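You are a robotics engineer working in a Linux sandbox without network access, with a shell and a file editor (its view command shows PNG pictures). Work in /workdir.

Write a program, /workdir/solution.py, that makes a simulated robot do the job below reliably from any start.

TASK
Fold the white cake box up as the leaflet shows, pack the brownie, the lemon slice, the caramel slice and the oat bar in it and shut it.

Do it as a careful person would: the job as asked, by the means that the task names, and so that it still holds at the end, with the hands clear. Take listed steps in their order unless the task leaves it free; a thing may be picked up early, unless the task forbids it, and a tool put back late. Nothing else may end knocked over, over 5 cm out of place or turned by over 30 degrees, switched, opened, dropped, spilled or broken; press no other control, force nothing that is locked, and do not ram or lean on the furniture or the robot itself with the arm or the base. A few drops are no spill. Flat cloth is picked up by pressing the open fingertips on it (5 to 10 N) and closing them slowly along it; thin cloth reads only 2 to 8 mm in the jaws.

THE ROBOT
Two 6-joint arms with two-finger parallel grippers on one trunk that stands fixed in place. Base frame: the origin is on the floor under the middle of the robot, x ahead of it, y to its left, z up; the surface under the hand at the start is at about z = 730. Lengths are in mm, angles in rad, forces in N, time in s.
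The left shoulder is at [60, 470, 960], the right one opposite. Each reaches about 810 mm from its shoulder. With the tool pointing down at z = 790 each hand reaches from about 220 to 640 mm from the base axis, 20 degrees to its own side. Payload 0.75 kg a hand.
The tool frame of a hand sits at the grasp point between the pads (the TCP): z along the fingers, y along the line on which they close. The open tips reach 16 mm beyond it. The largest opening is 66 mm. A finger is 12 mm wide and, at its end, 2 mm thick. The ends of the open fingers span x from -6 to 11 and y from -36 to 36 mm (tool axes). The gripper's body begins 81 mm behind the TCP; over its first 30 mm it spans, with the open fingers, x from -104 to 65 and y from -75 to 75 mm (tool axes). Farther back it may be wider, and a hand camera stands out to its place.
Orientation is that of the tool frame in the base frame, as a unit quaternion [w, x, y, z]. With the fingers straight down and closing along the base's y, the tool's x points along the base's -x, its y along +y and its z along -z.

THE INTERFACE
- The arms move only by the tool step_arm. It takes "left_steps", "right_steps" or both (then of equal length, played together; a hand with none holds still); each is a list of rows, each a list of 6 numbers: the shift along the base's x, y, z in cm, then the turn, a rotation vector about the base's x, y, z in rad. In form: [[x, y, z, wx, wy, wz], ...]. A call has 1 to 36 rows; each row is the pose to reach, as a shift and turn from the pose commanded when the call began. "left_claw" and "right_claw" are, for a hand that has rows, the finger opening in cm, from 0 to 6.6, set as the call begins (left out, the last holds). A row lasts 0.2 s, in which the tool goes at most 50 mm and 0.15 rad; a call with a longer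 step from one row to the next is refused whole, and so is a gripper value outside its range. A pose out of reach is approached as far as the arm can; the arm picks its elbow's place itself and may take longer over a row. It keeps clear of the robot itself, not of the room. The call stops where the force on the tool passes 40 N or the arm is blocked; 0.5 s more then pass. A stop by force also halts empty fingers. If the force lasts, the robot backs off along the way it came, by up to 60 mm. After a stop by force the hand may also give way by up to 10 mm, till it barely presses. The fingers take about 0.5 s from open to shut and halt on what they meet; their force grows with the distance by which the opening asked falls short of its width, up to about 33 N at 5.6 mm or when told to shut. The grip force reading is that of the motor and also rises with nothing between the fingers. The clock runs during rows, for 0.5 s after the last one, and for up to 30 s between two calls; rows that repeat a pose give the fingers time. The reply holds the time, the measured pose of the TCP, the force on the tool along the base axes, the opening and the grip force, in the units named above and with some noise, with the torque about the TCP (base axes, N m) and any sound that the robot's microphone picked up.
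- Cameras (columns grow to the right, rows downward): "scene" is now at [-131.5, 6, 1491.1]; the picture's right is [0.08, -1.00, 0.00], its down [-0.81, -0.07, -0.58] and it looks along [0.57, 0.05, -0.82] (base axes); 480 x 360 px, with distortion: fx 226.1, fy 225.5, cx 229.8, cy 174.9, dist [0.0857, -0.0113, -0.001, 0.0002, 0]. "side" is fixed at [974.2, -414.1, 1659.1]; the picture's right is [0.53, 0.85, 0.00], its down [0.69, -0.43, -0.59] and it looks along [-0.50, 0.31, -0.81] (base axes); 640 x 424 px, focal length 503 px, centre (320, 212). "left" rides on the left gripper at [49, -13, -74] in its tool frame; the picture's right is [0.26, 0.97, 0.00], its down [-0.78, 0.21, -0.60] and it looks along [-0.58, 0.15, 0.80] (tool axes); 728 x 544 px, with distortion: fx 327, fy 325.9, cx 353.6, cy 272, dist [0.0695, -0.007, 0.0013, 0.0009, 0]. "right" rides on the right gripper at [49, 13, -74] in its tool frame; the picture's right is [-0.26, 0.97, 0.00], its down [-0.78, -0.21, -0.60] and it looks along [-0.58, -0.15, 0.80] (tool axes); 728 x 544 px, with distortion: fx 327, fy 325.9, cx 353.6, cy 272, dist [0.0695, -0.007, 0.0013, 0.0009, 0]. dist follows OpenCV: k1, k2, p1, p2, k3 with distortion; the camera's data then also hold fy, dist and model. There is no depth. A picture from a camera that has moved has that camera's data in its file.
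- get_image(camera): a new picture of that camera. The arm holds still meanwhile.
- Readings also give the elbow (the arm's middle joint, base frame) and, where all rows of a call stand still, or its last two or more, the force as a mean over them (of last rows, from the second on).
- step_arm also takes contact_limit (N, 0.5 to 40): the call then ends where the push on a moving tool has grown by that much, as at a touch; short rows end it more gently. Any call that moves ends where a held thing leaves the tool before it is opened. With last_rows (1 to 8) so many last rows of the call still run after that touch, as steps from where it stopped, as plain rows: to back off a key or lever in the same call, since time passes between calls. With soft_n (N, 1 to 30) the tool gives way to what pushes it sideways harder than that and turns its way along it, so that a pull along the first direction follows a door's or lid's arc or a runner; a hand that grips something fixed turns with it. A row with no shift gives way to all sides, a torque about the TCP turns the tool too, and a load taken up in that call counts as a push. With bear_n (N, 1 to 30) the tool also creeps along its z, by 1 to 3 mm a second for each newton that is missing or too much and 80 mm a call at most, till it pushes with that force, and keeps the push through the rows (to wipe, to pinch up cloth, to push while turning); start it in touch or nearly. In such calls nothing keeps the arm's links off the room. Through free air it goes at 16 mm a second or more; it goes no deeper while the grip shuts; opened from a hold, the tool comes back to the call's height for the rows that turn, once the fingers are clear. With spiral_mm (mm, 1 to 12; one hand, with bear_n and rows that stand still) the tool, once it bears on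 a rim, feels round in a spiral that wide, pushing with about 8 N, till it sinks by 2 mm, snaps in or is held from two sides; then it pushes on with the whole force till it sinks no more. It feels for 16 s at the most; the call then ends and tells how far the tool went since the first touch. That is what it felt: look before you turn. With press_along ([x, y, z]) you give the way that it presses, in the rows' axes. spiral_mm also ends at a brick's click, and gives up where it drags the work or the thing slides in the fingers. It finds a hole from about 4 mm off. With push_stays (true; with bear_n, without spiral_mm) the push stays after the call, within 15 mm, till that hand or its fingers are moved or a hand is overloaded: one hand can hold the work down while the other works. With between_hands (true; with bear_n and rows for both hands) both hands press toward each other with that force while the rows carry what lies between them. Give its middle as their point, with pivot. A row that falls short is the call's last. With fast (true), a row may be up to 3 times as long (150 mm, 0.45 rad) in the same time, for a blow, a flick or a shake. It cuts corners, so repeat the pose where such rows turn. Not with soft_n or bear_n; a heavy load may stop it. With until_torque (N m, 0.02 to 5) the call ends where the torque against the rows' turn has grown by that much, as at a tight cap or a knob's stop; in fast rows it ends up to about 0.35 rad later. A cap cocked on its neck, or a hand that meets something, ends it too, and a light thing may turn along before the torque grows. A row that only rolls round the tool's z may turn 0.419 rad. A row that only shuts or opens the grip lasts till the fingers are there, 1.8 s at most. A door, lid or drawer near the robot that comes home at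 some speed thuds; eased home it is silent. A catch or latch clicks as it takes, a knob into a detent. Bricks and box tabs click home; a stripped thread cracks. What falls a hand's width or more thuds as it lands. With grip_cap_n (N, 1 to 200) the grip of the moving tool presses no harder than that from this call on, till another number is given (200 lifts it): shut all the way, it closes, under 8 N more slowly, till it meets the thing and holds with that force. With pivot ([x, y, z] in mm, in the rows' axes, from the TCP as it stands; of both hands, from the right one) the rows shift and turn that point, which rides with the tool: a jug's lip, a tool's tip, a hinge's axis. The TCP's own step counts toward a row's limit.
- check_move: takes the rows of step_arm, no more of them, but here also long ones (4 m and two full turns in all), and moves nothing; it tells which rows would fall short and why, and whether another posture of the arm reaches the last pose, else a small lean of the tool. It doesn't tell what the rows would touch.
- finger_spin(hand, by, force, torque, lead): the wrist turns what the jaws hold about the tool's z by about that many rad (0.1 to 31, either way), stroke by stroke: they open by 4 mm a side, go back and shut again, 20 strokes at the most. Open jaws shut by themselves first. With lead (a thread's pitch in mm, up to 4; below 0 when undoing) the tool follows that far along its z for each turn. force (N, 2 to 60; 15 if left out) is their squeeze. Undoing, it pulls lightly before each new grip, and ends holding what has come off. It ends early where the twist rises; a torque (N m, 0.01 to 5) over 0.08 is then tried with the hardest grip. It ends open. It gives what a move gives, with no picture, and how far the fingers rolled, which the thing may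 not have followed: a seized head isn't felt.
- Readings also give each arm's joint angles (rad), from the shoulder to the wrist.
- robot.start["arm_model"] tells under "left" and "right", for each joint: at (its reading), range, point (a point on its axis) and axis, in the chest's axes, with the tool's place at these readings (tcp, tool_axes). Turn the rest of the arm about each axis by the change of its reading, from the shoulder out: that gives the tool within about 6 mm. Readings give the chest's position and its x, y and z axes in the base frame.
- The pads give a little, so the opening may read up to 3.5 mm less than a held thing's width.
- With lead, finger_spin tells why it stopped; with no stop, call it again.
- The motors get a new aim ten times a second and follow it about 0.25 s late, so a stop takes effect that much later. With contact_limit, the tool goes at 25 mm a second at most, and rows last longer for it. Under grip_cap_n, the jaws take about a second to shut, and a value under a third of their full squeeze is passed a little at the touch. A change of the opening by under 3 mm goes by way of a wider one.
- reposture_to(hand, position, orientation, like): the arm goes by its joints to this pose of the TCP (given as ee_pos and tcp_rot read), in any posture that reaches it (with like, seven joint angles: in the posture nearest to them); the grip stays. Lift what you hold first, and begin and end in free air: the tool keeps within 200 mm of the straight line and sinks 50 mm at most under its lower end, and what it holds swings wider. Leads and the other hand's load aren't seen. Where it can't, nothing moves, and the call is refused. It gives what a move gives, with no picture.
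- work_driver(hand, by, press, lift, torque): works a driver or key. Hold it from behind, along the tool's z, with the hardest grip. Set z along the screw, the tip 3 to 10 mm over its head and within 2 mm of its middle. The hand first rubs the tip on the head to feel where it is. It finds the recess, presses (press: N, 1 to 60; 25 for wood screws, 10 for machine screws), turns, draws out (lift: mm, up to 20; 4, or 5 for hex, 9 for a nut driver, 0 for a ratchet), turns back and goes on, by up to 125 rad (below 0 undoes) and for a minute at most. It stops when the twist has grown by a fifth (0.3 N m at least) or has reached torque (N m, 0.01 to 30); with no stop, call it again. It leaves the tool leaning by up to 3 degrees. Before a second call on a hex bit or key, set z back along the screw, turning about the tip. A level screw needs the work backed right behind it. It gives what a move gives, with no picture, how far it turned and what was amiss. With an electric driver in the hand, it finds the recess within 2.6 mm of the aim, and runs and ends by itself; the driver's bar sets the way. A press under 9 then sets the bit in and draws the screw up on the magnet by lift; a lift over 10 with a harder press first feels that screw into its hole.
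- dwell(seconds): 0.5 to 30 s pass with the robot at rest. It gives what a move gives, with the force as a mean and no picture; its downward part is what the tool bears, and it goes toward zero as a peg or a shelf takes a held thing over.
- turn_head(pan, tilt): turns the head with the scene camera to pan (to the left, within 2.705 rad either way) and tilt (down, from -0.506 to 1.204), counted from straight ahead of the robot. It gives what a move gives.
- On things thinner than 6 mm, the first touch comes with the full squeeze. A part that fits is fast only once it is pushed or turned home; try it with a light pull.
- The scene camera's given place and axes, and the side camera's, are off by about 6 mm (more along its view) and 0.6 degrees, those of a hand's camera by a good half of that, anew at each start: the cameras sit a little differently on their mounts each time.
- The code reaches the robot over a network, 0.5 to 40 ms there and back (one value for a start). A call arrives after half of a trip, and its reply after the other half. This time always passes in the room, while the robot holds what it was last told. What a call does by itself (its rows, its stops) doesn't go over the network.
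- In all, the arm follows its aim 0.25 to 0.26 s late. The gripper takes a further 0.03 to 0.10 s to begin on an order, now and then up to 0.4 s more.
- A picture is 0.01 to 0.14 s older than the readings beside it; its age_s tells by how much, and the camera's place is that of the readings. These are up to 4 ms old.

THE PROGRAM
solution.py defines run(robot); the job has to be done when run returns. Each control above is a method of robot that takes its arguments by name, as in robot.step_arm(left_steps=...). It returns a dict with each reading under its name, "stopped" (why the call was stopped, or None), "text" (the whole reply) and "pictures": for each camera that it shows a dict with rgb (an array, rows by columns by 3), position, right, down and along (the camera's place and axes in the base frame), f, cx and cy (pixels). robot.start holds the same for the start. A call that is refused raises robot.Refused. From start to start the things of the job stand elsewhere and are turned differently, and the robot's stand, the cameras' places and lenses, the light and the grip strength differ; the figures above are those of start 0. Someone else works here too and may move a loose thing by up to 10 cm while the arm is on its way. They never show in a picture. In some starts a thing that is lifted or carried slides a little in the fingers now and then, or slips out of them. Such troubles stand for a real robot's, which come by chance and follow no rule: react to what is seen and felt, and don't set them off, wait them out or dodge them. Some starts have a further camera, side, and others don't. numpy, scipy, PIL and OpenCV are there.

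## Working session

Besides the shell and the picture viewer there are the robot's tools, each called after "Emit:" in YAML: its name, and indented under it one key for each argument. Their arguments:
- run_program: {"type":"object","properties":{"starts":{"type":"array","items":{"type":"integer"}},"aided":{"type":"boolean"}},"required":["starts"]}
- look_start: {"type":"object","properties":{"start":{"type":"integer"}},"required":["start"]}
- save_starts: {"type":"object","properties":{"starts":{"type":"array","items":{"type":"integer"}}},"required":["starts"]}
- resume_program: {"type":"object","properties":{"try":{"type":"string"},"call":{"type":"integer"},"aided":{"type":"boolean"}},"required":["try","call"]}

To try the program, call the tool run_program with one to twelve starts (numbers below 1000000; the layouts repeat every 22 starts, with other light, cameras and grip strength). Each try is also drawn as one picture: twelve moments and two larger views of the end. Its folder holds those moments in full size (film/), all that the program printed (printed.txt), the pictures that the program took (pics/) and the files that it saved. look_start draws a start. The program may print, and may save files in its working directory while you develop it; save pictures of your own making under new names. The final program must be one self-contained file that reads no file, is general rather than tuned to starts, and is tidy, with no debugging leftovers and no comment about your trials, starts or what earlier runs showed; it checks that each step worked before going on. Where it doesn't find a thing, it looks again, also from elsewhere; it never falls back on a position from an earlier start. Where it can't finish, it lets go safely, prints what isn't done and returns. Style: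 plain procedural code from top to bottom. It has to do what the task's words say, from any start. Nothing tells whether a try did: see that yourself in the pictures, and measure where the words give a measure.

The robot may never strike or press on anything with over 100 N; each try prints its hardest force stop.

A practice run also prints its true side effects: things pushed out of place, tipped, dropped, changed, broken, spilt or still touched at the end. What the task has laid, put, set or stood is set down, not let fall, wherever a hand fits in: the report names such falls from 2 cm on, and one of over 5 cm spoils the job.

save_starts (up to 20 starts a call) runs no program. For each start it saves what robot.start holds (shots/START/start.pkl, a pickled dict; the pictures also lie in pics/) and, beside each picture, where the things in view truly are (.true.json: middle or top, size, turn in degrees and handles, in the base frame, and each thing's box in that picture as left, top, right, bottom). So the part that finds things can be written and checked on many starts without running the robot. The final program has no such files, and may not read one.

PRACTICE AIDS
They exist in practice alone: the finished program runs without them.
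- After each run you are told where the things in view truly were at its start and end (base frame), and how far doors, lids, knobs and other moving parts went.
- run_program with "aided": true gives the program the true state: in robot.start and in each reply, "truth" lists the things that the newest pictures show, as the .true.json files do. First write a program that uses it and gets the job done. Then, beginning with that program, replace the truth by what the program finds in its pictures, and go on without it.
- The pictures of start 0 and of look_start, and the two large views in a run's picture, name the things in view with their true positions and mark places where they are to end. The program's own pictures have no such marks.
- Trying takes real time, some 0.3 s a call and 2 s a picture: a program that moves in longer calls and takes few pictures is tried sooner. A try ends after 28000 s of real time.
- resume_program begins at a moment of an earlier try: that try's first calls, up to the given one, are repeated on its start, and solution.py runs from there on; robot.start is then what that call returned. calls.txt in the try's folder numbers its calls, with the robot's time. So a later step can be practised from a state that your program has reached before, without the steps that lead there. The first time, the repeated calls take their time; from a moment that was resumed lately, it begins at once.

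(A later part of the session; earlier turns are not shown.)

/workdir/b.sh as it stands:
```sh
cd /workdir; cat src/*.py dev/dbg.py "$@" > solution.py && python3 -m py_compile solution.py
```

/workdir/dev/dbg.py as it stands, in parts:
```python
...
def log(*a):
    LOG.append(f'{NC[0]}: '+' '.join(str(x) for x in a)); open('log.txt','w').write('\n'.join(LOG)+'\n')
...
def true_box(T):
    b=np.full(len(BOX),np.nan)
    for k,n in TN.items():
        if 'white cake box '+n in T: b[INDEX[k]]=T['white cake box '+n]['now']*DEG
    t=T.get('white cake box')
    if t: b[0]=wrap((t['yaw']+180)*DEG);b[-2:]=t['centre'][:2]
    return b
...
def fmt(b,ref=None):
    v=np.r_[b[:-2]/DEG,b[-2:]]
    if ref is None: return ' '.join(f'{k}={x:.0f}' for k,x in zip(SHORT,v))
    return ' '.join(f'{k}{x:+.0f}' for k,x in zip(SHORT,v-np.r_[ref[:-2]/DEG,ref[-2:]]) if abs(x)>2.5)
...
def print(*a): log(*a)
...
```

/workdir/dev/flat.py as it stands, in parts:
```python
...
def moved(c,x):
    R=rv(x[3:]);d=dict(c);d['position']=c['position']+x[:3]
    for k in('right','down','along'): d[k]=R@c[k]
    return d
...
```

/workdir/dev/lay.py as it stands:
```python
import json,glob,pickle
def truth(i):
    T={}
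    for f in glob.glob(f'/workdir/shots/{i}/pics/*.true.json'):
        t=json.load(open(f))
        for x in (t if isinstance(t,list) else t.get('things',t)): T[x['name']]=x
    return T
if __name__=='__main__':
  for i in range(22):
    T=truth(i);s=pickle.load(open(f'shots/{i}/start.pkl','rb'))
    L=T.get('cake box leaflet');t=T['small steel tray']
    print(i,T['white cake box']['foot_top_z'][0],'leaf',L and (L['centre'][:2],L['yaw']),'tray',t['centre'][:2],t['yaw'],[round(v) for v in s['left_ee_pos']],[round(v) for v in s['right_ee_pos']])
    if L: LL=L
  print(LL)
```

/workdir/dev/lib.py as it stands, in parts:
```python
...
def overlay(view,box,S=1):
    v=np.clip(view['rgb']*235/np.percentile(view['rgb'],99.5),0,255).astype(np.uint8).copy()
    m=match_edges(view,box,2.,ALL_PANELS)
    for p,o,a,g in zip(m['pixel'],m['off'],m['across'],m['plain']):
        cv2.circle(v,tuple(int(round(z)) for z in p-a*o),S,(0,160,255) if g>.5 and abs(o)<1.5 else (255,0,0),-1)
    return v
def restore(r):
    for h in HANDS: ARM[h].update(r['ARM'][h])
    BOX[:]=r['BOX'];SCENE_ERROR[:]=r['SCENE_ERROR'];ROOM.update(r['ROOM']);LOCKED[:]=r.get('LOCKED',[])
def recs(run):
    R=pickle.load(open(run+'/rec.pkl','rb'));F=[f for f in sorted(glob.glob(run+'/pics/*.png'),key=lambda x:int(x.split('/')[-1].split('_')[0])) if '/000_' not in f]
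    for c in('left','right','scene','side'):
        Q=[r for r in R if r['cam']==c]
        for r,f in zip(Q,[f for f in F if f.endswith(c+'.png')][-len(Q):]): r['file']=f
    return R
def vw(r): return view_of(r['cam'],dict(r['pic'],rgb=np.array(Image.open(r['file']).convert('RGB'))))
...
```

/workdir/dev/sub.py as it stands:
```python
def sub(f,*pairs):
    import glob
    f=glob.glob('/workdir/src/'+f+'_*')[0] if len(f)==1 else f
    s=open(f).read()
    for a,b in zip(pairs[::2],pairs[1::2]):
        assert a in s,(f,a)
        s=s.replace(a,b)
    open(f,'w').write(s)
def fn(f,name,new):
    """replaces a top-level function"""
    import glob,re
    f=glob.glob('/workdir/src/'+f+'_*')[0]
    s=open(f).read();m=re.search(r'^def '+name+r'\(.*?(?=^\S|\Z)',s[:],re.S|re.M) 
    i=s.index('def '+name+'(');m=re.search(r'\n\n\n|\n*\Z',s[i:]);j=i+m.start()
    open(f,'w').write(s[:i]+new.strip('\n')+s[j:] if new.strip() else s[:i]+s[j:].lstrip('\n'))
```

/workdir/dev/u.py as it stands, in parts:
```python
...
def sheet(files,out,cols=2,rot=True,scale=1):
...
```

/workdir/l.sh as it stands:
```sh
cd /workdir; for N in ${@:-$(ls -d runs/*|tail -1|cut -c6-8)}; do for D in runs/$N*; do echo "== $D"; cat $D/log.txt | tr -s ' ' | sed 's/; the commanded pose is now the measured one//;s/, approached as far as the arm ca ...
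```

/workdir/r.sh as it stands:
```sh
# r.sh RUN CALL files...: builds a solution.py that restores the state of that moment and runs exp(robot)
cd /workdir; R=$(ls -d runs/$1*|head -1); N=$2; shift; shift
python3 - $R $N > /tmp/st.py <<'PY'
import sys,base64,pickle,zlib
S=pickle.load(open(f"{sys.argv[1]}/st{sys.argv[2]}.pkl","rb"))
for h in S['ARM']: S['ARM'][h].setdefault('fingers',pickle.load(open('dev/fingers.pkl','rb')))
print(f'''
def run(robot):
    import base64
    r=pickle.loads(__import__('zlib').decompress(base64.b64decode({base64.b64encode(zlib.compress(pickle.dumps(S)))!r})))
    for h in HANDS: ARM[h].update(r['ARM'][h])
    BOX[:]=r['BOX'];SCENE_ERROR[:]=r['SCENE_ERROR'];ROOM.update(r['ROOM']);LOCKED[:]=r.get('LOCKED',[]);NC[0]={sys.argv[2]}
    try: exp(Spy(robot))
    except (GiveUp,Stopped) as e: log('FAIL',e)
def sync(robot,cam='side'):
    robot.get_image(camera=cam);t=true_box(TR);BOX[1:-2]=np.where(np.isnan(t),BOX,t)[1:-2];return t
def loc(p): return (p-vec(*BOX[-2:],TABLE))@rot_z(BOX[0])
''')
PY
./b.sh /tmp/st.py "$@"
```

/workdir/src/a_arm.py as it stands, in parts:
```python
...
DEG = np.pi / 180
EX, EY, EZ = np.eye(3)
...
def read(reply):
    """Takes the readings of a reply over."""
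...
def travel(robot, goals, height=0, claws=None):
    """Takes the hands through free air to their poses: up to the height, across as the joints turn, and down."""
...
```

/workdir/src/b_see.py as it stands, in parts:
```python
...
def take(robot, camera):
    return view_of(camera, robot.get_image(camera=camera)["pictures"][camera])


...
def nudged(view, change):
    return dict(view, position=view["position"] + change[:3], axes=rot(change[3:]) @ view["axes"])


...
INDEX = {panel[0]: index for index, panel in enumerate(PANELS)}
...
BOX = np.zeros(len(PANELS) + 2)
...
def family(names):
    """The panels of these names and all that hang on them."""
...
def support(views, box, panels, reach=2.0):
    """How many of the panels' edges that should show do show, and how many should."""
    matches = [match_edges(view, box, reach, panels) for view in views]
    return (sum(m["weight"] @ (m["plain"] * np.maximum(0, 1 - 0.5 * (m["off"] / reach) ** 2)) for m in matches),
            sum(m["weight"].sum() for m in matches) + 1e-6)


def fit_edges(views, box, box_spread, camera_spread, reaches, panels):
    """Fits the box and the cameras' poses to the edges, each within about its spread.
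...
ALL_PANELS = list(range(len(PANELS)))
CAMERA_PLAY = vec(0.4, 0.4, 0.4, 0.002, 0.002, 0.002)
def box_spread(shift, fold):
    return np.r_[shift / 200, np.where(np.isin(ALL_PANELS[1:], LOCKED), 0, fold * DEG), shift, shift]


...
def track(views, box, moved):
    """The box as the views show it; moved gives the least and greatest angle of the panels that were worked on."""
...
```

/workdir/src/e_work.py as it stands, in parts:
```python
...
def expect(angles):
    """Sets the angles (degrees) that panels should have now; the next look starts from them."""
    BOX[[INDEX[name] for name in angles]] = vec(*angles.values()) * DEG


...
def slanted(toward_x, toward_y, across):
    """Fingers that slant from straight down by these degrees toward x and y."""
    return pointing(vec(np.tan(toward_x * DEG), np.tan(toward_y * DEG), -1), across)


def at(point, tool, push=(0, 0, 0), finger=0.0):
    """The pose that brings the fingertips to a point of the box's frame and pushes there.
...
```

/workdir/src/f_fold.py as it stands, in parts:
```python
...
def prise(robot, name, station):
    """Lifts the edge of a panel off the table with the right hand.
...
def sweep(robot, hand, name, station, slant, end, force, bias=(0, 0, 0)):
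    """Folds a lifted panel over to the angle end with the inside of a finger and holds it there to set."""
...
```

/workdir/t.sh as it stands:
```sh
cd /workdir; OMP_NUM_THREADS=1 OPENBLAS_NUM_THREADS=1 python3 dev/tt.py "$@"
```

```bash
cd /workdir && cat > dev/x7.py <<'E'
def exp(robot):
    expect({'flap':0})
    def looks():
        keep=BOX.copy()
        for p,t in (((0,-311,75),(0,0)),((-20,-300,130),(0,0)),((-40,-320,150),(0,0)),((-40,-270,110),(5,0)),((-60,-350,110),(10,0)),((0,-270,110),(-10,0))):
            travel(robot,{'right':at(p,slanted(*t,EY))},p[2],{'right':66});v=take(robot,'right')
            b,d,seen=track([v],BOX,{'flap':(0,130)});tb=true_box(TR)
            log(p,t,'flap',round(tb[6]/DEG),fmt(b,tb),'doubt',d[6]/DEG,d[-2:],np.array(support(seen,b,ALL_PANELS)),np.array(support(seen,b,[6])))
        BOX[6]=tb[6]
    looks();prise(robot,'flap',0);looks();sweep(robot,'right','flap',0,0,100,5);looks()
E
./r.sh 095_start220 291 dev/x7.py
```

```text
(no output)
```

Emit:
resume_program:
  try: "095_start220"
  call: 291
  aided: true

```text
start 220: the program crashed; ended at 782 s after 6 calls; force stops 0; side effects: bake box is still touched; picture: runs/100_start220/film.png
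truly, at the start (base frame, mm): white cake box middle [459.0, -157.0, 731.0], turned 156.0 degrees; brownie middle [427.0, 280.0, 746.0], turned -99.0 degrees; white cake box inside top [458.0, -159.0, 733.0], turned 156.0 degrees; lemon slice middle [499.0, 271.0, 744.0], turned -104.0 degrees; caramel slice middle [569.0, 258.0, 745.0], turned -106.0 degrees; oat bar middle [638.0, 237.0, 745.0], turned -100.0 degrees; white cake box right side middle [343.0, -105.0, 731.0], turned to 0.0 degrees (shut 90.0, open 0.0); white cake box right front ear middle [389.0, -3.0, 731.0], turned to -0.0 degrees (shut 90.0, open 0.0); white cake box right back ear middle [297.0, -207.0, 731.0], turned to 0.0 degrees (shut 90.0, open 0.0); small steel tray middle [533.0, 261.0, 735.0], turned -102.0 degrees; white cake box front wall middle [505.0, -55.0, 731.0], turned to -0.0 degrees (shut 90.0, open 0.0); white cake box wall top middle [517.0, -28.0, 731.0], turned to -0.0 degrees (shut 90.0, open 0.0); chimney biscuit middle [518.0, 428.0, 766.0], turned -90.0 degrees; white cake box back wall middle [413.0, -260.0, 731.0], turned to -0.0 degrees (shut 90.0, open 0.0); white cake box inner wall middle [528.0, -3.0, 731.0], turned to -0.0 degrees (shut 90.0, open 0.0); forked tree biscuit middle [566.0, 428.0, 776.0], turned -90.0 degrees
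truly, at the end (base frame, mm): white cake box middle [404.0, -56.0, 731.0], turned 178.0 degrees; brownie middle [427.0, 280.0, 746.0], turned -99.0 degrees; white cake box inside top [404.0, -58.0, 733.0], turned 178.0 degrees; lemon slice middle [499.0, 271.0, 744.0], turned -104.0 degrees; caramel slice middle [569.0, 258.0, 745.0], turned -106.0 degrees; oat bar middle [638.0, 237.0, 745.0], turned -100.0 degrees; white cake box right back ear middle [328.0, -136.0, 757.0], turned to 91.3 degrees (shut 90.0, open 0.0); white cake box back wall middle [401.0, -168.0, 731.0], turned to 0.1 degrees (shut 90.0, open 0.0); white cake box right side middle [302.0, -53.0, 757.0], turned to 89.6 degrees (shut 90.0, open 0.0); white cake box left back ear middle [475.0, -144.0, 757.0], turned to 84.8 degrees (shut 90.0, open 0.0); white cake box inner wall middle [406.0, 24.0, 757.0], turned to 87.0 degrees (shut 90.0, open 0.0); white cake box left side middle [505.0, -59.0, 757.0], turned to 89.6 degrees (shut 90.0, open 0.0); white cake box front wall middle [406.0, 31.0, 757.0], turned to 89.5 degrees (shut 90.0, open 0.0); white cake box wall top middle [406.0, 28.0, 782.0], turned to 92.2 degrees (shut 90.0, open 0.0); white cake box right front ear middle [334.0, 30.0, 757.0], turned to 89.6 degrees (shut 90.0, open 0.0); white cake box left front ear middle [479.0, 25.0, 757.0], turned to 89.6 degrees (shut 90.0, open 0.0)
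truly, parts that move: white cake box right side turns from 90 (shut) to 0 (open) degrees: 0 at the start, 0 to 148.4 on the way, 89.6 at the end; white cake box right front ear turns from 90 (shut) to 0 (open) degrees: -0 at the start, -28.8 to 147.5 on the way, 89.6 at the end; white cake box right back ear turns from 90 (shut) to 0 (open) degrees: 0 at the start, -29.2 to 155.7 on the way, 91.3 at the end; white cake box front wall turns from 90 (shut) to 0 (open) degrees: -0 at the start, -0.2 to 90.6 on the way, 89.5 at the end; white cake box wall top turns from 90 (shut) to 0 (open) degrees: -0 at the start, -0.5 to 93.9 on the way, 92.2 at the end; white cake box back wall turns from 90 (shut) to 0 (open) degrees: -0 at the start, -1.1 to 0.6 on the way, 0.1 at the end; white cake box inner wall turns from 90 (shut) to 0 (open) degrees: -0 at the start, -0 to 132.5 on the way, 87 at the end; white cake box lid turns from 90 (shut) to 0 (open) degrees: 0 at the start, -0.1 to 0.1 on the way, -0.1 at the end
Traceback (most recent call last):
  File "solution.py", line 1602, in run
    try: exp(Spy(robot))
         ~~~^^^^^^^^^^^^
  File "solution.py", line 1617, in exp
    looks();prise(robot,'flap',0);looks();sweep(robot,'right','flap',0,0,100,5);looks()
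    ~~~~~^^
  File "solution.py", line 1615, in looks
    log(p,t,'flap',round(tb[6]/DEG),fmt(b,tb),'doubt',d[6]/DEG,d[-2:],np.array(support(seen,b,ALL_PANELS)),np.array(support(seen,b,[6])))
                   ~~~~~^^^^^^^^^^^
ValueError: cannot convert float NaN to integer
```

```bash
cd /workdir && ./l.sh; cat dev/u.py
```

```text
== runs/100_start220
293: (0, -311, 75) (0, 0) flap 0 T-12 I+12 Fl+32 doubt 1.9527038292801124 [1.5 0.6] [42. 52.] [26.2 36. ]
295: (-20, -300, 130) (0, 0) flap 0 T-12 I+12 doubt 1.4257265875974294 [1. 0.6] [61. 62.1] [42.9 43. ]
import numpy as np, json, cv2, glob, pickle
from PIL import Image, ImageOps
def load(f):
    c=json.load(open(f[:-4]+'.json')); c={k:(np.array(v) if isinstance(v,list) else v) for k,v in c.items()}
    c['rgb']=np.array(Image.open(f).convert('RGB')); return c
def proj(c,P):
    R=np.array([c['right'],c['down'],c['along']]); q=(np.asarray(P,float)-c['position'])@R.T
    x=q[...,0]/q[...,2]; y=q[...,1]/q[...,2]
    k1,k2,p1,p2,k3=c.get('dist',np.zeros(5)); r=x*x+y*y; g=1+k1*r+k2*r*r+k3*r**3
    return np.stack([c['f']*(x*g+2*p1*x*y+p2*(r+2*x*x))+c['cx'],c.get('fy',c['f'])*(y*g+p1*(r+2*y*y)+2*p2*x*y)+c['cy']],-1)
def sheet(files,out,cols=2,rot=True,scale=1):
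    ims=[]
    for f in files:
        im=Image.open(f).convert('RGB') if isinstance(f,str) else Image.fromarray(f)
        a=np.array(im).astype(float); a=np.clip(a*235/np.percentile(a,99.5),0,255).astype(np.uint8)
        if rot and isinstance(f,str) and ('left' in f or 'right' in f): a=a[::-1,::-1]
        a=cv2.resize(a,(int(728*scale),int(544*scale)),interpolation=cv2.INTER_AREA if a.shape[1]>728*scale else cv2.INTER_CUBIC)
        if isinstance(f,str): cv2.putText(a,f.split('/')[-1][:-4],(4,16),0,.5,(255,255,0),1)
        ims.append(a)
    while len(ims)%cols: ims.append(ims[0]*0)
    Image.fromarray(np.vstack([np.hstack(ims[i:i+cols]) for i in range(0,len(ims),cols)])).save(out)
```

```bash
cd /workdir && sed -i 's/true_box(TR)/true_box(ALLT)/' dev/x7.py && ./r.sh 095_start220 291 dev/x7.py
```

```text
(no output)
```

Emit:
resume_program:
  try: "095_start220"
  call: 291
  aided: true

```text
start 220: the program ran to its end; ended at 855 s after 47 calls; force stops 0; side effects: bake box is still touched; picture: runs/101_start220/film.png
truly, at the start (base frame, mm): white cake box middle [459.0, -157.0, 731.0], turned 156.0 degrees; brownie middle [427.0, 280.0, 746.0], turned -99.0 degrees; white cake box inside top [458.0, -159.0, 733.0], turned 156.0 degrees; lemon slice middle [499.0, 271.0, 744.0], turned -104.0 degrees; caramel slice middle [569.0, 258.0, 745.0], turned -106.0 degrees; oat bar middle [638.0, 237.0, 745.0], turned -100.0 degrees; white cake box right side middle [343.0, -105.0, 731.0], turned to 0.0 degrees (shut 90.0, open 0.0); white cake box right front ear middle [389.0, -3.0, 731.0], turned to -0.0 degrees (shut 90.0, open 0.0); white cake box right back ear middle [297.0, -207.0, 731.0], turned to 0.0 degrees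 (shut 90.0, open 0.0); small steel tray middle [533.0, 261.0, 735.0], turned -102.0 degrees; white cake box front wall middle [505.0, -55.0, 731.0], turned to -0.0 degrees (shut 90.0, open 0.0); white cake box wall top middle [517.0, -28.0, 731.0], turned to -0.0 degrees (shut 90.0, open 0.0); chimney biscuit middle [518.0, 428.0, 766.0], turned -90.0 degrees; white cake box back wall middle [413.0, -260.0, 731.0], turned to -0.0 degrees (shut 90.0, open 0.0); white cake box inner wall middle [528.0, -3.0, 731.0], turned to -0.0 degrees (shut 90.0, open 0.0); forked tree biscuit middle [566.0, 428.0, 776.0], turned -90.0 degrees
truly, at the end (base frame, mm): white cake box middle [404.0, -55.0, 731.0], turned 178.0 degrees; brownie middle [427.0, 280.0, 746.0], turned -99.0 degrees; white cake box inside top [404.0, -57.0, 733.0], turned 178.0 degrees; lemon slice middle [499.0, 271.0, 744.0], turned -104.0 degrees; caramel slice middle [569.0, 258.0, 745.0], turned -106.0 degrees; oat bar middle [638.0, 237.0, 745.0], turned -100.0 degrees; white cake box right back ear middle [329.0, -136.0, 757.0], turned to 91.2 degrees (shut 90.0, open 0.0); white cake box back wall middle [401.0, -168.0, 732.0], turned to 0.2 degrees (shut 90.0, open 0.0); white cake box right side middle [303.0, -53.0, 757.0], turned to 89.5 degrees (shut 90.0, open 0.0); white cake box left back ear middle [475.0, -143.0, 757.0], turned to 84.7 degrees (shut 90.0, open 0.0); white cake box lid flap middle [396.0, -367.0, 750.0], turned to 60.0 degrees (shut 90.0, open 0.0); white cake box inner wall middle [406.0, 24.0, 757.0], turned to 87.2 degrees (shut 90.0, open 0.0); white cake box left side middle [506.0, -58.0, 757.0], turned to 89.6 degrees (shut 90.0, open 0.0); white cake box wall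 top middle [406.0, 28.0, 782.0], turned to 92.0 degrees (shut 90.0, open 0.0); white cake box lid middle [398.0, -275.0, 732.0], turned to -0.2 degrees (shut 90.0, open 0.0); white cake box left lid wing middle [492.0, -280.0, 751.0], turned to 100.0 degrees (shut 90.0, open 0.0)
truly, parts that move: white cake box right side turns from 90 (shut) to 0 (open) degrees: 0 at the start, 0 to 89.6 on the way, 89.5 at the end; white cake box right front ear turns from 90 (shut) to 0 (open) degrees: -0 at the start, -0 to -0 on the way, -0 at the end; white cake box right back ear turns from 90 (shut) to 0 (open) degrees: 0 at the start, 0 to 91.3 on the way, 91.2 at the end; white cake box front wall turns from 90 (shut) to 0 (open) degrees: -0 at the start, -0 to -0 on the way, -0 at the end; white cake box wall top turns from 90 (shut) to 0 (open) degrees: -0 at the start, -0 to 92.3 on the way, 92 at the end; white cake box back wall turns from 90 (shut) to 0 (open) degrees: -0 at the start, -0 to 0.2 on the way, 0.2 at the end; white cake box inner wall turns from 90 (shut) to 0 (open) degrees: -0 at the start, -0 to 87.2 on the way, 87.2 at the end; white cake box lid flap turns from 90 (shut) to 0 (open) degrees: 0.4 at the start, 0.3 to 103.5 on the way, 60 at the end
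```

```bash
cd /workdir && ./l.sh; cat > /tmp/a.py <<'E'
import sys;sys.path.insert(0,'dev')
from lib import *
R=recs('runs/101_start220');ims=[]
for r in R[:6]+R[12:18]:
    restore(r);v=vw(r);b,d,seen=track([v],BOX,{'flap':(0,130)});ims.append(overlay(seen[0],b,3)[::-1,::-1])
sheet(ims,'/tmp/s.png',4,scale=.55)
E
python3 /tmp/a.py
```

```text
== runs/101_start220
293: (0, -311, 75) (0, 0) flap 0 T-12 I+12 L+3 Fl+32 doubt 1.9343246904232196 [1.5 0.6] [41.9 52. ] [26.2 36. ]
295: (-20, -300, 130) (0, 0) flap 0 T-12 I+12 doubt 1.4609564837602251 [1. 0.6] [60.9 62.1] [42.9 43. ]
297: (-40, -320, 150) (0, 0) flap 0 T-12 I+12 doubt 1.5798322469381088 [1. 0.7] [64.1 65.6] [47.5 47.8]
299: (-40, -270, 110) (5, 0) flap 0 T-12 I+12 doubt 0.977910712294166 [1. 0.6] [77.1 78.1] [47.5 47.9]
301: (-60, -350, 110) (10, 0) flap 0 T-12 I+12 Fl+8 doubt 1.616072143081842 [1. 0.6] [53.6 58.7] [41.2 45.2]
303: (0, -270, 110) (-10, 0) flap 0 T-12 I+12 doubt 1.077361862498154 [1. 0.6] [69.1 70.4] [45.9 46. ]
312: (0, -311, 75) (0, 0) flap 19 T-12 I+12 Fl+4 doubt 1.508604873403295 [1.1 0.6] [51.1 53. ] [35.7 37. ]
314: (-20, -300, 130) (0, 0) flap 19 T-12 I+12 doubt 1.342137434284973 [1. 0.7] [61.4 62.2] [43.7 44. ]
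316: (-40, -320, 150) (0, 0) flap 19 T-12 I+12 doubt 1.2529640097602042 [1. 0.7] [63.1 64.9] [47.4 47.9]
318: (-40, -270, 110) (5, 0) flap 19 T-12 I+12 Fl+4 doubt 1.4716030731117669 [1. 0.6] [74.9 76.4] [47.2 47.9]
320: (-60, -350, 110) (10, 0) flap 19 T-12 I+12 L+3 doubt 0.9637785766542671 [0.9 0.6] [55.4 55.9] [43.9 44.2]
322: (0, -270, 110) (-10, 0) flap 19 T-12 I+12 Fl-3 doubt 1.419259978460879 [1. 0.6] [68.8 69.5] [45.8 46. ]
328: (0, -311, 75) (0, 0) flap 60 T-12 I+12 L+3 doubt 0.6595069332374671 [1.5 0.6] [49.7 50.9] [34. 34.9]
330: (-20, -300, 130) (0, 0) flap 60 T-12 I+12 doubt 0.6916886425018188 [1.8 0.7] [56. 57.8] [38. 39.5]
332: (-40, -320, 150) (0, 0) flap 60 T-12 I+12 L+3 x+3 y-3 doubt 0.6038090716391302 [0.9 0.7] [61.6 64.4] [44.9 45.4]
334: (-40, -270, 110) (5, 0) flap 60 T-12 I+12 doubt 0.5019336986796136 [0.9 0.6] [76. 76.9] [47. 47.5]
336: (-60, -350, 110) (10, 0) flap 60 T-12 I+12 L+3 x+3 doubt 0.6273227698209667 [0.9 0.7] [53.2 54.5] [41.7 41.9]
338: (0, -270, 110) (-10, 0) flap 60 T-12 I+12 doubt 0.7306005364044134 [1.3 0.7] [62.3 64.3] [39.6 40.8]
```

View /tmp/s.png

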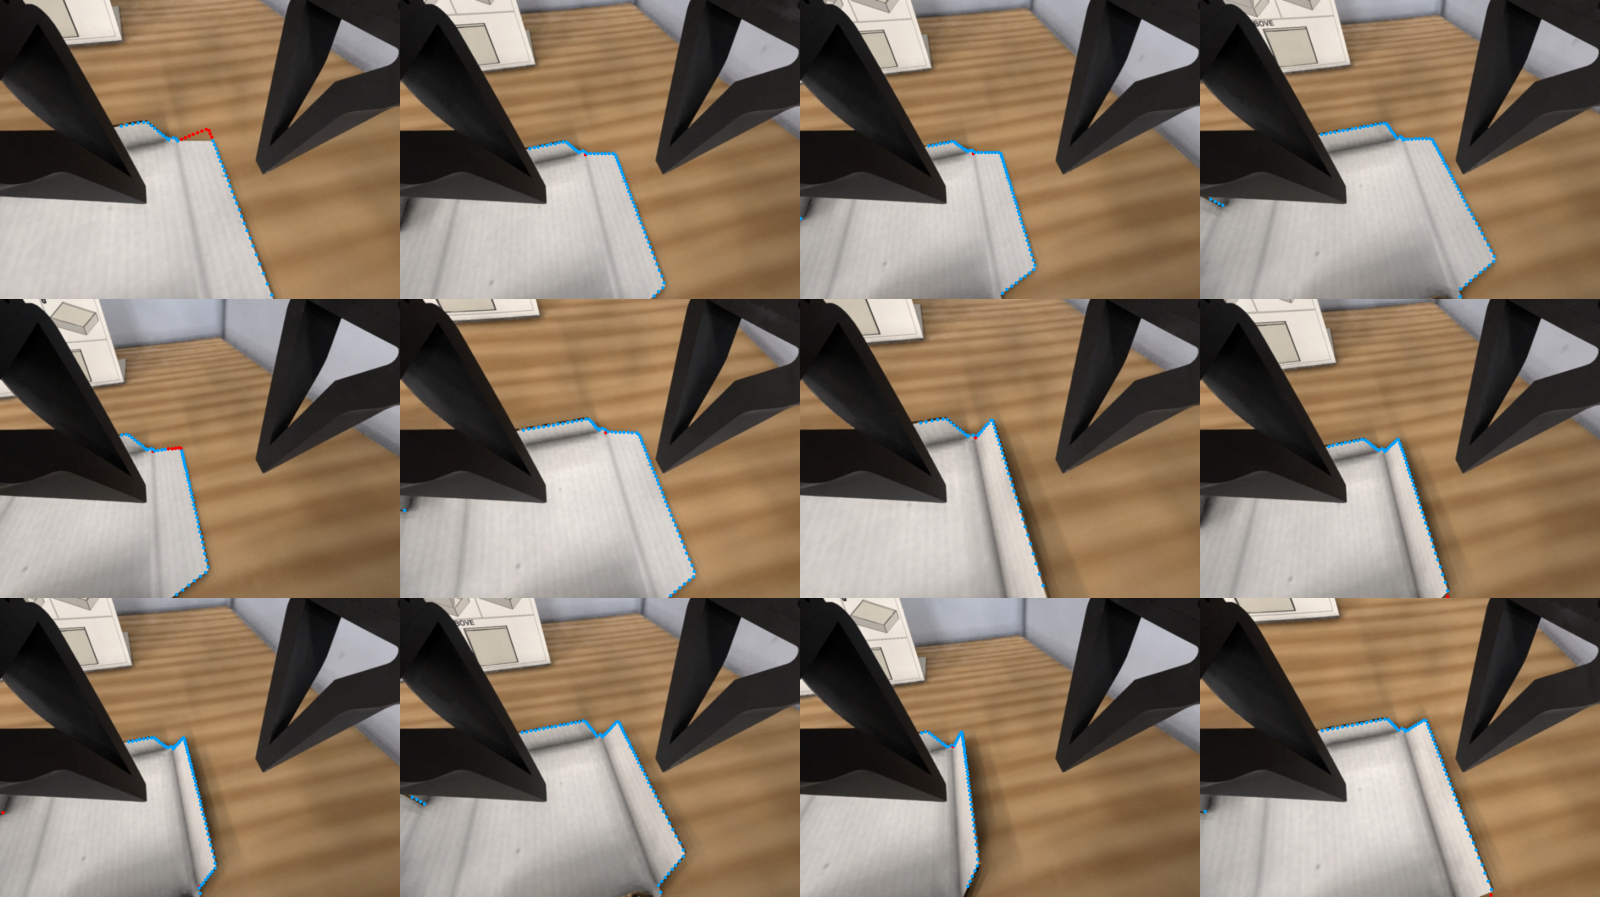

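```bash
cd /workdir && cat dev/tt.py; ls runs | tail -22 | tr '\n' ' '; du -sh runs; df -h . | tail -1
```

```text
# offline test of believe on recorded looks: tt.py runglob...
from lib import *
import multiprocessing as mp
src=open('/workdir/dev/dbg.py').read();exec(src[src.index('TN='):src.index('def state')]);exec(src[src.index('def fmt'):src.index('_believe=')])
def one(a):
    run,i=a;R=recs(run);r=R[i];restore(r);views=[vw(x) for x in R[i+1-r['nv']:i+1]];T={}
    for x in R[i+1-r['nv']:i+1]: T.update(x['truth'])
    t=time.time();box,doubt,seen=track(views,r['guess'],r['moved']);t=time.time()-t
    s,d=support(seen,box,ALL_PANELS)
    return f"{run[5:]}:{r['n']} {list(r['moved'])[:1]} {t:.0f}s sup {s/d:.2f}/{d:.0f} "+' '.join(f"{np.divide(*support(seen,box,family([n]))):.2f}" for n in r['moved'])+f" d{max(doubt[-2:]):.1f} | "+fmt(box,true_box(T))
if __name__=='__main__':
    jobs=[]
    for g in sys.argv[1:]:
        g,*n=g.split(':')
        for run in sorted(glob.glob('runs/'+g+'*')):
            if glob.glob(run+'/rec.pkl'): jobs+=[(run,i) for i,r in enumerate(recs(run)) if 'moved' in r and (not n or str(r['n']) in n)]
    with mp.Pool() as p: print('\n'.join(p.map(one,jobs)))
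082_start123 083_start123 084_start123 085_start123 086_start123 087_start123 088_start123 089_start123 090_start123 091_start123 092_start123 093_start123 094_start123 095_start220 095_start222 095_start223 096_start223 097_start223 098_start223 099_start223 100_start220 101_start220 1.4G	runs
/dev/vda        252G  2.9G   79G   4% /
```

```bash
cd /workdir && time ./t.sh 095 > /tmp/t_old.txt; cat > /tmp/e.py <<'E'
import sys;sys.path.insert(0,'dev')
from sub import *
fn('b','seek_angles','''
def seek_angles(views, box, moved):
    """A few unlike boxes with the moved panels at the angles that show best, sought from the base outward."""
    best = unlike = [(0, box)]
    for index, (name, (low, high)) in enumerate(moved.items()):
        panels = np.setdiff1d(family([name]), family(list(moved)[index + 1:]))
        trials, unlike = [], []
        for (score, guess), fold in itertools.product(best, np.arange(low, high + 1, 2) * DEG):
            trial = np.where(np.arange(len(box)) == INDEX[name], fold, guess)
            gain = np.dot(support(views, trial, panels, 4.0), (1, -0.35)) - 2 * abs(fold - box[INDEX[name]])
            trials.append((score + gain, trial))
        trials.sort(key=lambda trial: -trial[0])
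        for score, trial in trials:
            if len(unlike) < 3 and all(abs(trial - other).max() > 11 * DEG for _, other in unlike):
                unlike.append((score, trial))
        best = trials[:6] + unlike[1:]
    return [guess for _, guess in unlike]
''')
fn('b','track','''
def track(views, box, moved):
    """The box as the views show it; moved gives the least and greatest angle of the panels that were worked on."""
    still = np.setdiff1d(ALL_PANELS, family(moved))
    fits = []
    for reaches in ((5, 3), (24, 16, 10, 6, 3)):
        start = fit_edges(views, box, box_spread(reaches[0] / 3, 2), CAMERA_PLAY * 0, reaches, still)[0]
        for guess in seek_angles(views, start, moved):
            guess, doubt, changes = fit_edges(views, guess, box_spread(3, 3), CAMERA_PLAY, (7, 4, 3), ALL_PANELS)
            seen = [nudged(view, change) for view, change in zip(views, changes)]
            shown, due = support(seen, guess, ALL_PANELS)
            fits.append((shown - 0.35 * due, guess, doubt, seen))
    return max(fits, key=lambda fit: fit[0])[1:]
''')
E
python3 /tmp/e.py; time ./t.sh 095 > /tmp/t_new.txt; sed -i 's/ T-[0-9]* I+[0-9]*//' /tmp/t_*.txt; diff <(sed 's/ [0-9]*s sup//' /tmp/t_old.txt) <(sed 's/ [0-9]*s sup//' /tmp/t_new.txt) | grep '^[<>]' | cut -c1-140 | sort -k2,2 -s | grep -v "220:3[0-9][0-9]"
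```

```text
< 095_start220:100 ['far wall'] 0.94/133 0.98 0.99 0.99 d0.7 | I+3
> 095_start220:100 ['far wall'] 0.93/134 0.98 1.00 0.99 d0.7 | I+3
< 095_start220:169 ['far wall'] 0.97/142 0.96 0.88 d0.6 | Efn+3
> 095_start220:169 ['far wall'] 0.97/143 0.96 0.88 d0.6 | 
< 095_start220:179 ['inner'] 0.87/133 0.98 d0.6 | 
> 095_start220:179 ['inner'] 0.88/133 0.98 d0.6 | T+4 I-5
< 095_start220:193 ['front'] 0.90/148 0.88 0.96 0.97 d0.6 | T+9 I-10 y-3
> 095_start220:193 ['front'] 0.90/147 0.89 0.98 0.98 d0.6 | T+8 I-8 y-3
< 095_start220:237 ['front'] 0.82/83 0.84 d0.6 | y-4
> 095_start220:237 ['front'] 0.82/84 0.84 d0.6 | y-4
< 095_start220:246 ['near wing'] 0.71/212 0.99 d0.7 |
> 095_start220:246 ['near wing'] 0.71/215 0.98 d0.7 | Wn+6 y-3
< 095_start220:257 ['near wing'] 0.80/146 0.96 d0.7 |
> 095_start220:257 ['near wing'] 0.81/145 0.99 d0.7 | y-3
< 095_start220:291 ['flap'] 0.81/52 0.73 d1.5 | Fl+32
> 095_start220:291 ['flap'] 0.98/54 1.00 d1.0 | L+3 x+3
< 095_start220:297 ['flap'] 0.81/53 0.73 d1.5 | Fl+32
> 095_start220:297 ['flap'] 0.97/55 1.00 d1.0 | x+3
< 095_start220:91 ['far wall'] 0.94/144 0.98 1.00 0.98 d0.7 | 
> 095_start220:91 ['far wall'] 0.94/143 0.98 0.99 0.99 d0.7 | 
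< 095_start222:108 ['near wall'] 0.90/156 0.90 0.74 0.93 d0.8 | F-3 I+5 Eff-3 x+7 y+3
> 095_start222:108 ['near wall'] 0.91/155 0.90 0.74 0.94 d0.8 | F-3 I+5 Eff-3 x+7 y+3
< 095_start222:175 ['near wall'] 0.94/190 0.90 0.78 d0.5 | x+5 y+5
> 095_start222:175 ['near wall'] 0.94/190 0.90 0.77 d0.5 | x+5 y+5
< 095_start222:226 ['inner'] 0.88/134 0.98 d0.6 | F-4 I+6 Sf+3 x+6 y+6
> 095_start222:226 ['inner'] 0.88/134 0.99 d0.6 | F-4 T+5 Sf+3 x+6 y+6
< 095_start222:315 ['far wing'] 0.66/167 0.98 d0.7 | Ebn-3 x+6 y+7
> 095_start222:315 ['far wing'] 0.67/167 0.99 d0.7 | Ebn-4 Ebf-3 Wf-4 x+6 y+8
< 095_start222:332 ['flap'] 0.98/51 0.99 d1.0 | B-4 L+4 Ebf-3 x+3 y+6
> 095_start222:332 ['flap'] 0.98/52 1.00 d1.0 | B-4 L+5 Ebf-3 x+4 y+6
< 095_start222:338 ['flap'] 0.97/50 0.98 d1.5 | B-4 L+5 Ebf-3 x+3 y+6
> 095_start222:338 ['flap'] 0.97/51 0.98 d1.5 | B-4 L+5 Ebf-3 x+4 y+6
< 095_start222:73 [] 0.92/617  d0.3 | x+6 y+5
> 095_start222:73 [] 0.92/618  d0.3 | x+6 y+5
< 095_start222:80 [] 0.95/179  d0.5 | Ebn-3 x+6 y+5
> 095_start222:80 [] 0.95/182  d0.5 | x+5 y+5
< 095_start223:112 ['near wall'] 0.89/195 0.78 0.94 d0.5 | y-3
> 095_start223:112 ['near wall'] 0.89/196 0.78 0.93 d0.5 | y-3
< 095_start223:179 ['front'] 0.90/155 0.93 0.98 0.98 d0.6 | 
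> 095_start223:179 ['front'] 0.92/153 0.92 0.97 0.97 d0.6 | T+12 I-12
< 095_start223:219 ['near wing'] 0.69/229 0.96 d0.7 | x+3
> 095_start223:219 ['near wing'] 0.69/230 0.95 d0.7 | Wn+6 x+3
< 095_start223:270 ['flap'] 0.94/54 0.98 d1.6 | B-3 L+5 y-4
> 095_start223:270 ['flap'] 0.95/53 0.98 d1.6 | B-4 L+5 x+3 y-3
< 095_start223:301 ['back'] 0.61/160 0.59 d0.9 | y-4
> 095_start223:301 ['back'] 0.85/124 0.93 d0.8 | x+3 y-3
< 095_start223:56 [] 0.95/203  d0.6 | y-3
> 095_start223:56 [] 0.95/204  d0.6 | y-3
< 095_start223:77 ['far wall'] 0.95/145 0.98 1.00 1.00 d0.8 | 
> 095_start223:77 ['far wall'] 0.95/145 0.98 1.00 1.00 d0.7 | 
real	0m56.419s
user	1m43.507s
sys	0m1.441s

real	1m31.054s
user	2m53.608s
sys	0m1.586s
```

```bash
cd /workdir && python3 - <<'E'
import re
L=open('/tmp/t_new.txt').read().splitlines()
L.sort(key=lambda l:float(re.search(r'sup ([\d.]+)',l)[1]))
print('\n'.join(L[:26]))
E
cat > /tmp/a.py <<'E'
import sys;sys.path.insert(0,'dev')
from lib import *
ims=[]
for a in sys.argv[1:]:
    g,*ns=a.split(':');R=recs(glob.glob('runs/'+g+'*')[0])
    for r in R:
        if str(r['n']) in ns:
            restore(r);v=vw(r);b,d,seen=track([v],r.get('guess',BOX),r.get('moved',{}));ims.append(overlay(seen[0],b,3)[::-1,::-1])
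sheet(ims,'/tmp/s.png',min(3,len(ims)),scale=.65)
E
cp /tmp/a.py dev/ov.py
```

```text
095_start222:63 [] 0s sup 0.15/192  d2.8 | x+119 y-5
095_start222:345 [] 0s sup 0.51/207  d0.6 | B-3 L+4 x+4 y+4
095_start223:316 [] 0s sup 0.60/190  d0.7 |
095_start222:278 ['near wing'] 1s sup 0.65/224 0.98 d0.8 | T-7 Ebn-5 Wn+7 x+5 y+4
095_start222:276 [] 0s sup 0.66/204  d0.6 | x+4 y+6
095_start222:315 ['far wing'] 1s sup 0.67/167 0.99 d0.7 | Ebn-4 Ebf-3 Wf-4 x+6 y+8
095_start220:244 [] 0s sup 0.68/198  d0.6 |
095_start223:217 [] 0s sup 0.68/205  d0.6 | x+3
095_start223:288 [] 0s sup 0.68/202  d0.6 | x+3
095_start223:312 ['back'] 1s sup 0.68/142 0.70 d0.8 | x+3 y-4
095_start222:297 ['far wing'] 1s sup 0.69/162 0.98 d0.7 | L+4 Ebn-4 x+6 y+7
095_start222:306 ['far wing'] 1s sup 0.69/161 0.97 d0.7 | L+5 Ebn-4 Wf+3 x+6 y+7
095_start223:219 ['near wing'] 1s sup 0.69/230 0.95 d0.7 | Wn+6 x+3
095_start220:246 ['near wing'] 1s sup 0.71/215 0.98 d0.7 | Wn+6 y-3
095_start220:274 ['far wing'] 1s sup 0.72/147 0.98 d0.7 | Wf+3
095_start222:355 [] 1s sup 0.72/657  d0.3 | x+4 y+5
095_start222:458 ['back'] 14s sup 0.72/577 0.75 0.75 0.78 d0.5 | B+3 L-8 Fl+20 Sn+6 x+4 y+5
095_start223:349 [] 0s sup 0.72/202  d0.7 | Ebn-3
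095_start223:373 [] 0s sup 0.72/205  d0.7 | Ebn-3
095_start223:388 [] 0s sup 0.72/201  d0.7 | Ebn-4
095_start223:403 [] 0s sup 0.72/200  d0.7 | Ebn-4
095_start223:418 [] 0s sup 0.72/202  d0.6 | Ebn-4
095_start223:238 ['far wing'] 1s sup 0.73/168 0.97 d0.7 | Ebn-3 Wf+3 x+4
095_start223:247 ['far wing'] 1s sup 0.73/151 0.99 d0.7 | Wf+3 x+3
095_start220:265 ['far wing'] 1s sup 0.74/155 0.98 d0.7 |
095_start220:283 ['far wing'] 1s sup 0.74/154 0.96 d0.7 |
```

```bash
cd /workdir && python3 dev/ov.py 095_start222:345:278:315 095_start223:316:312:373
```

```text
(no output)
```

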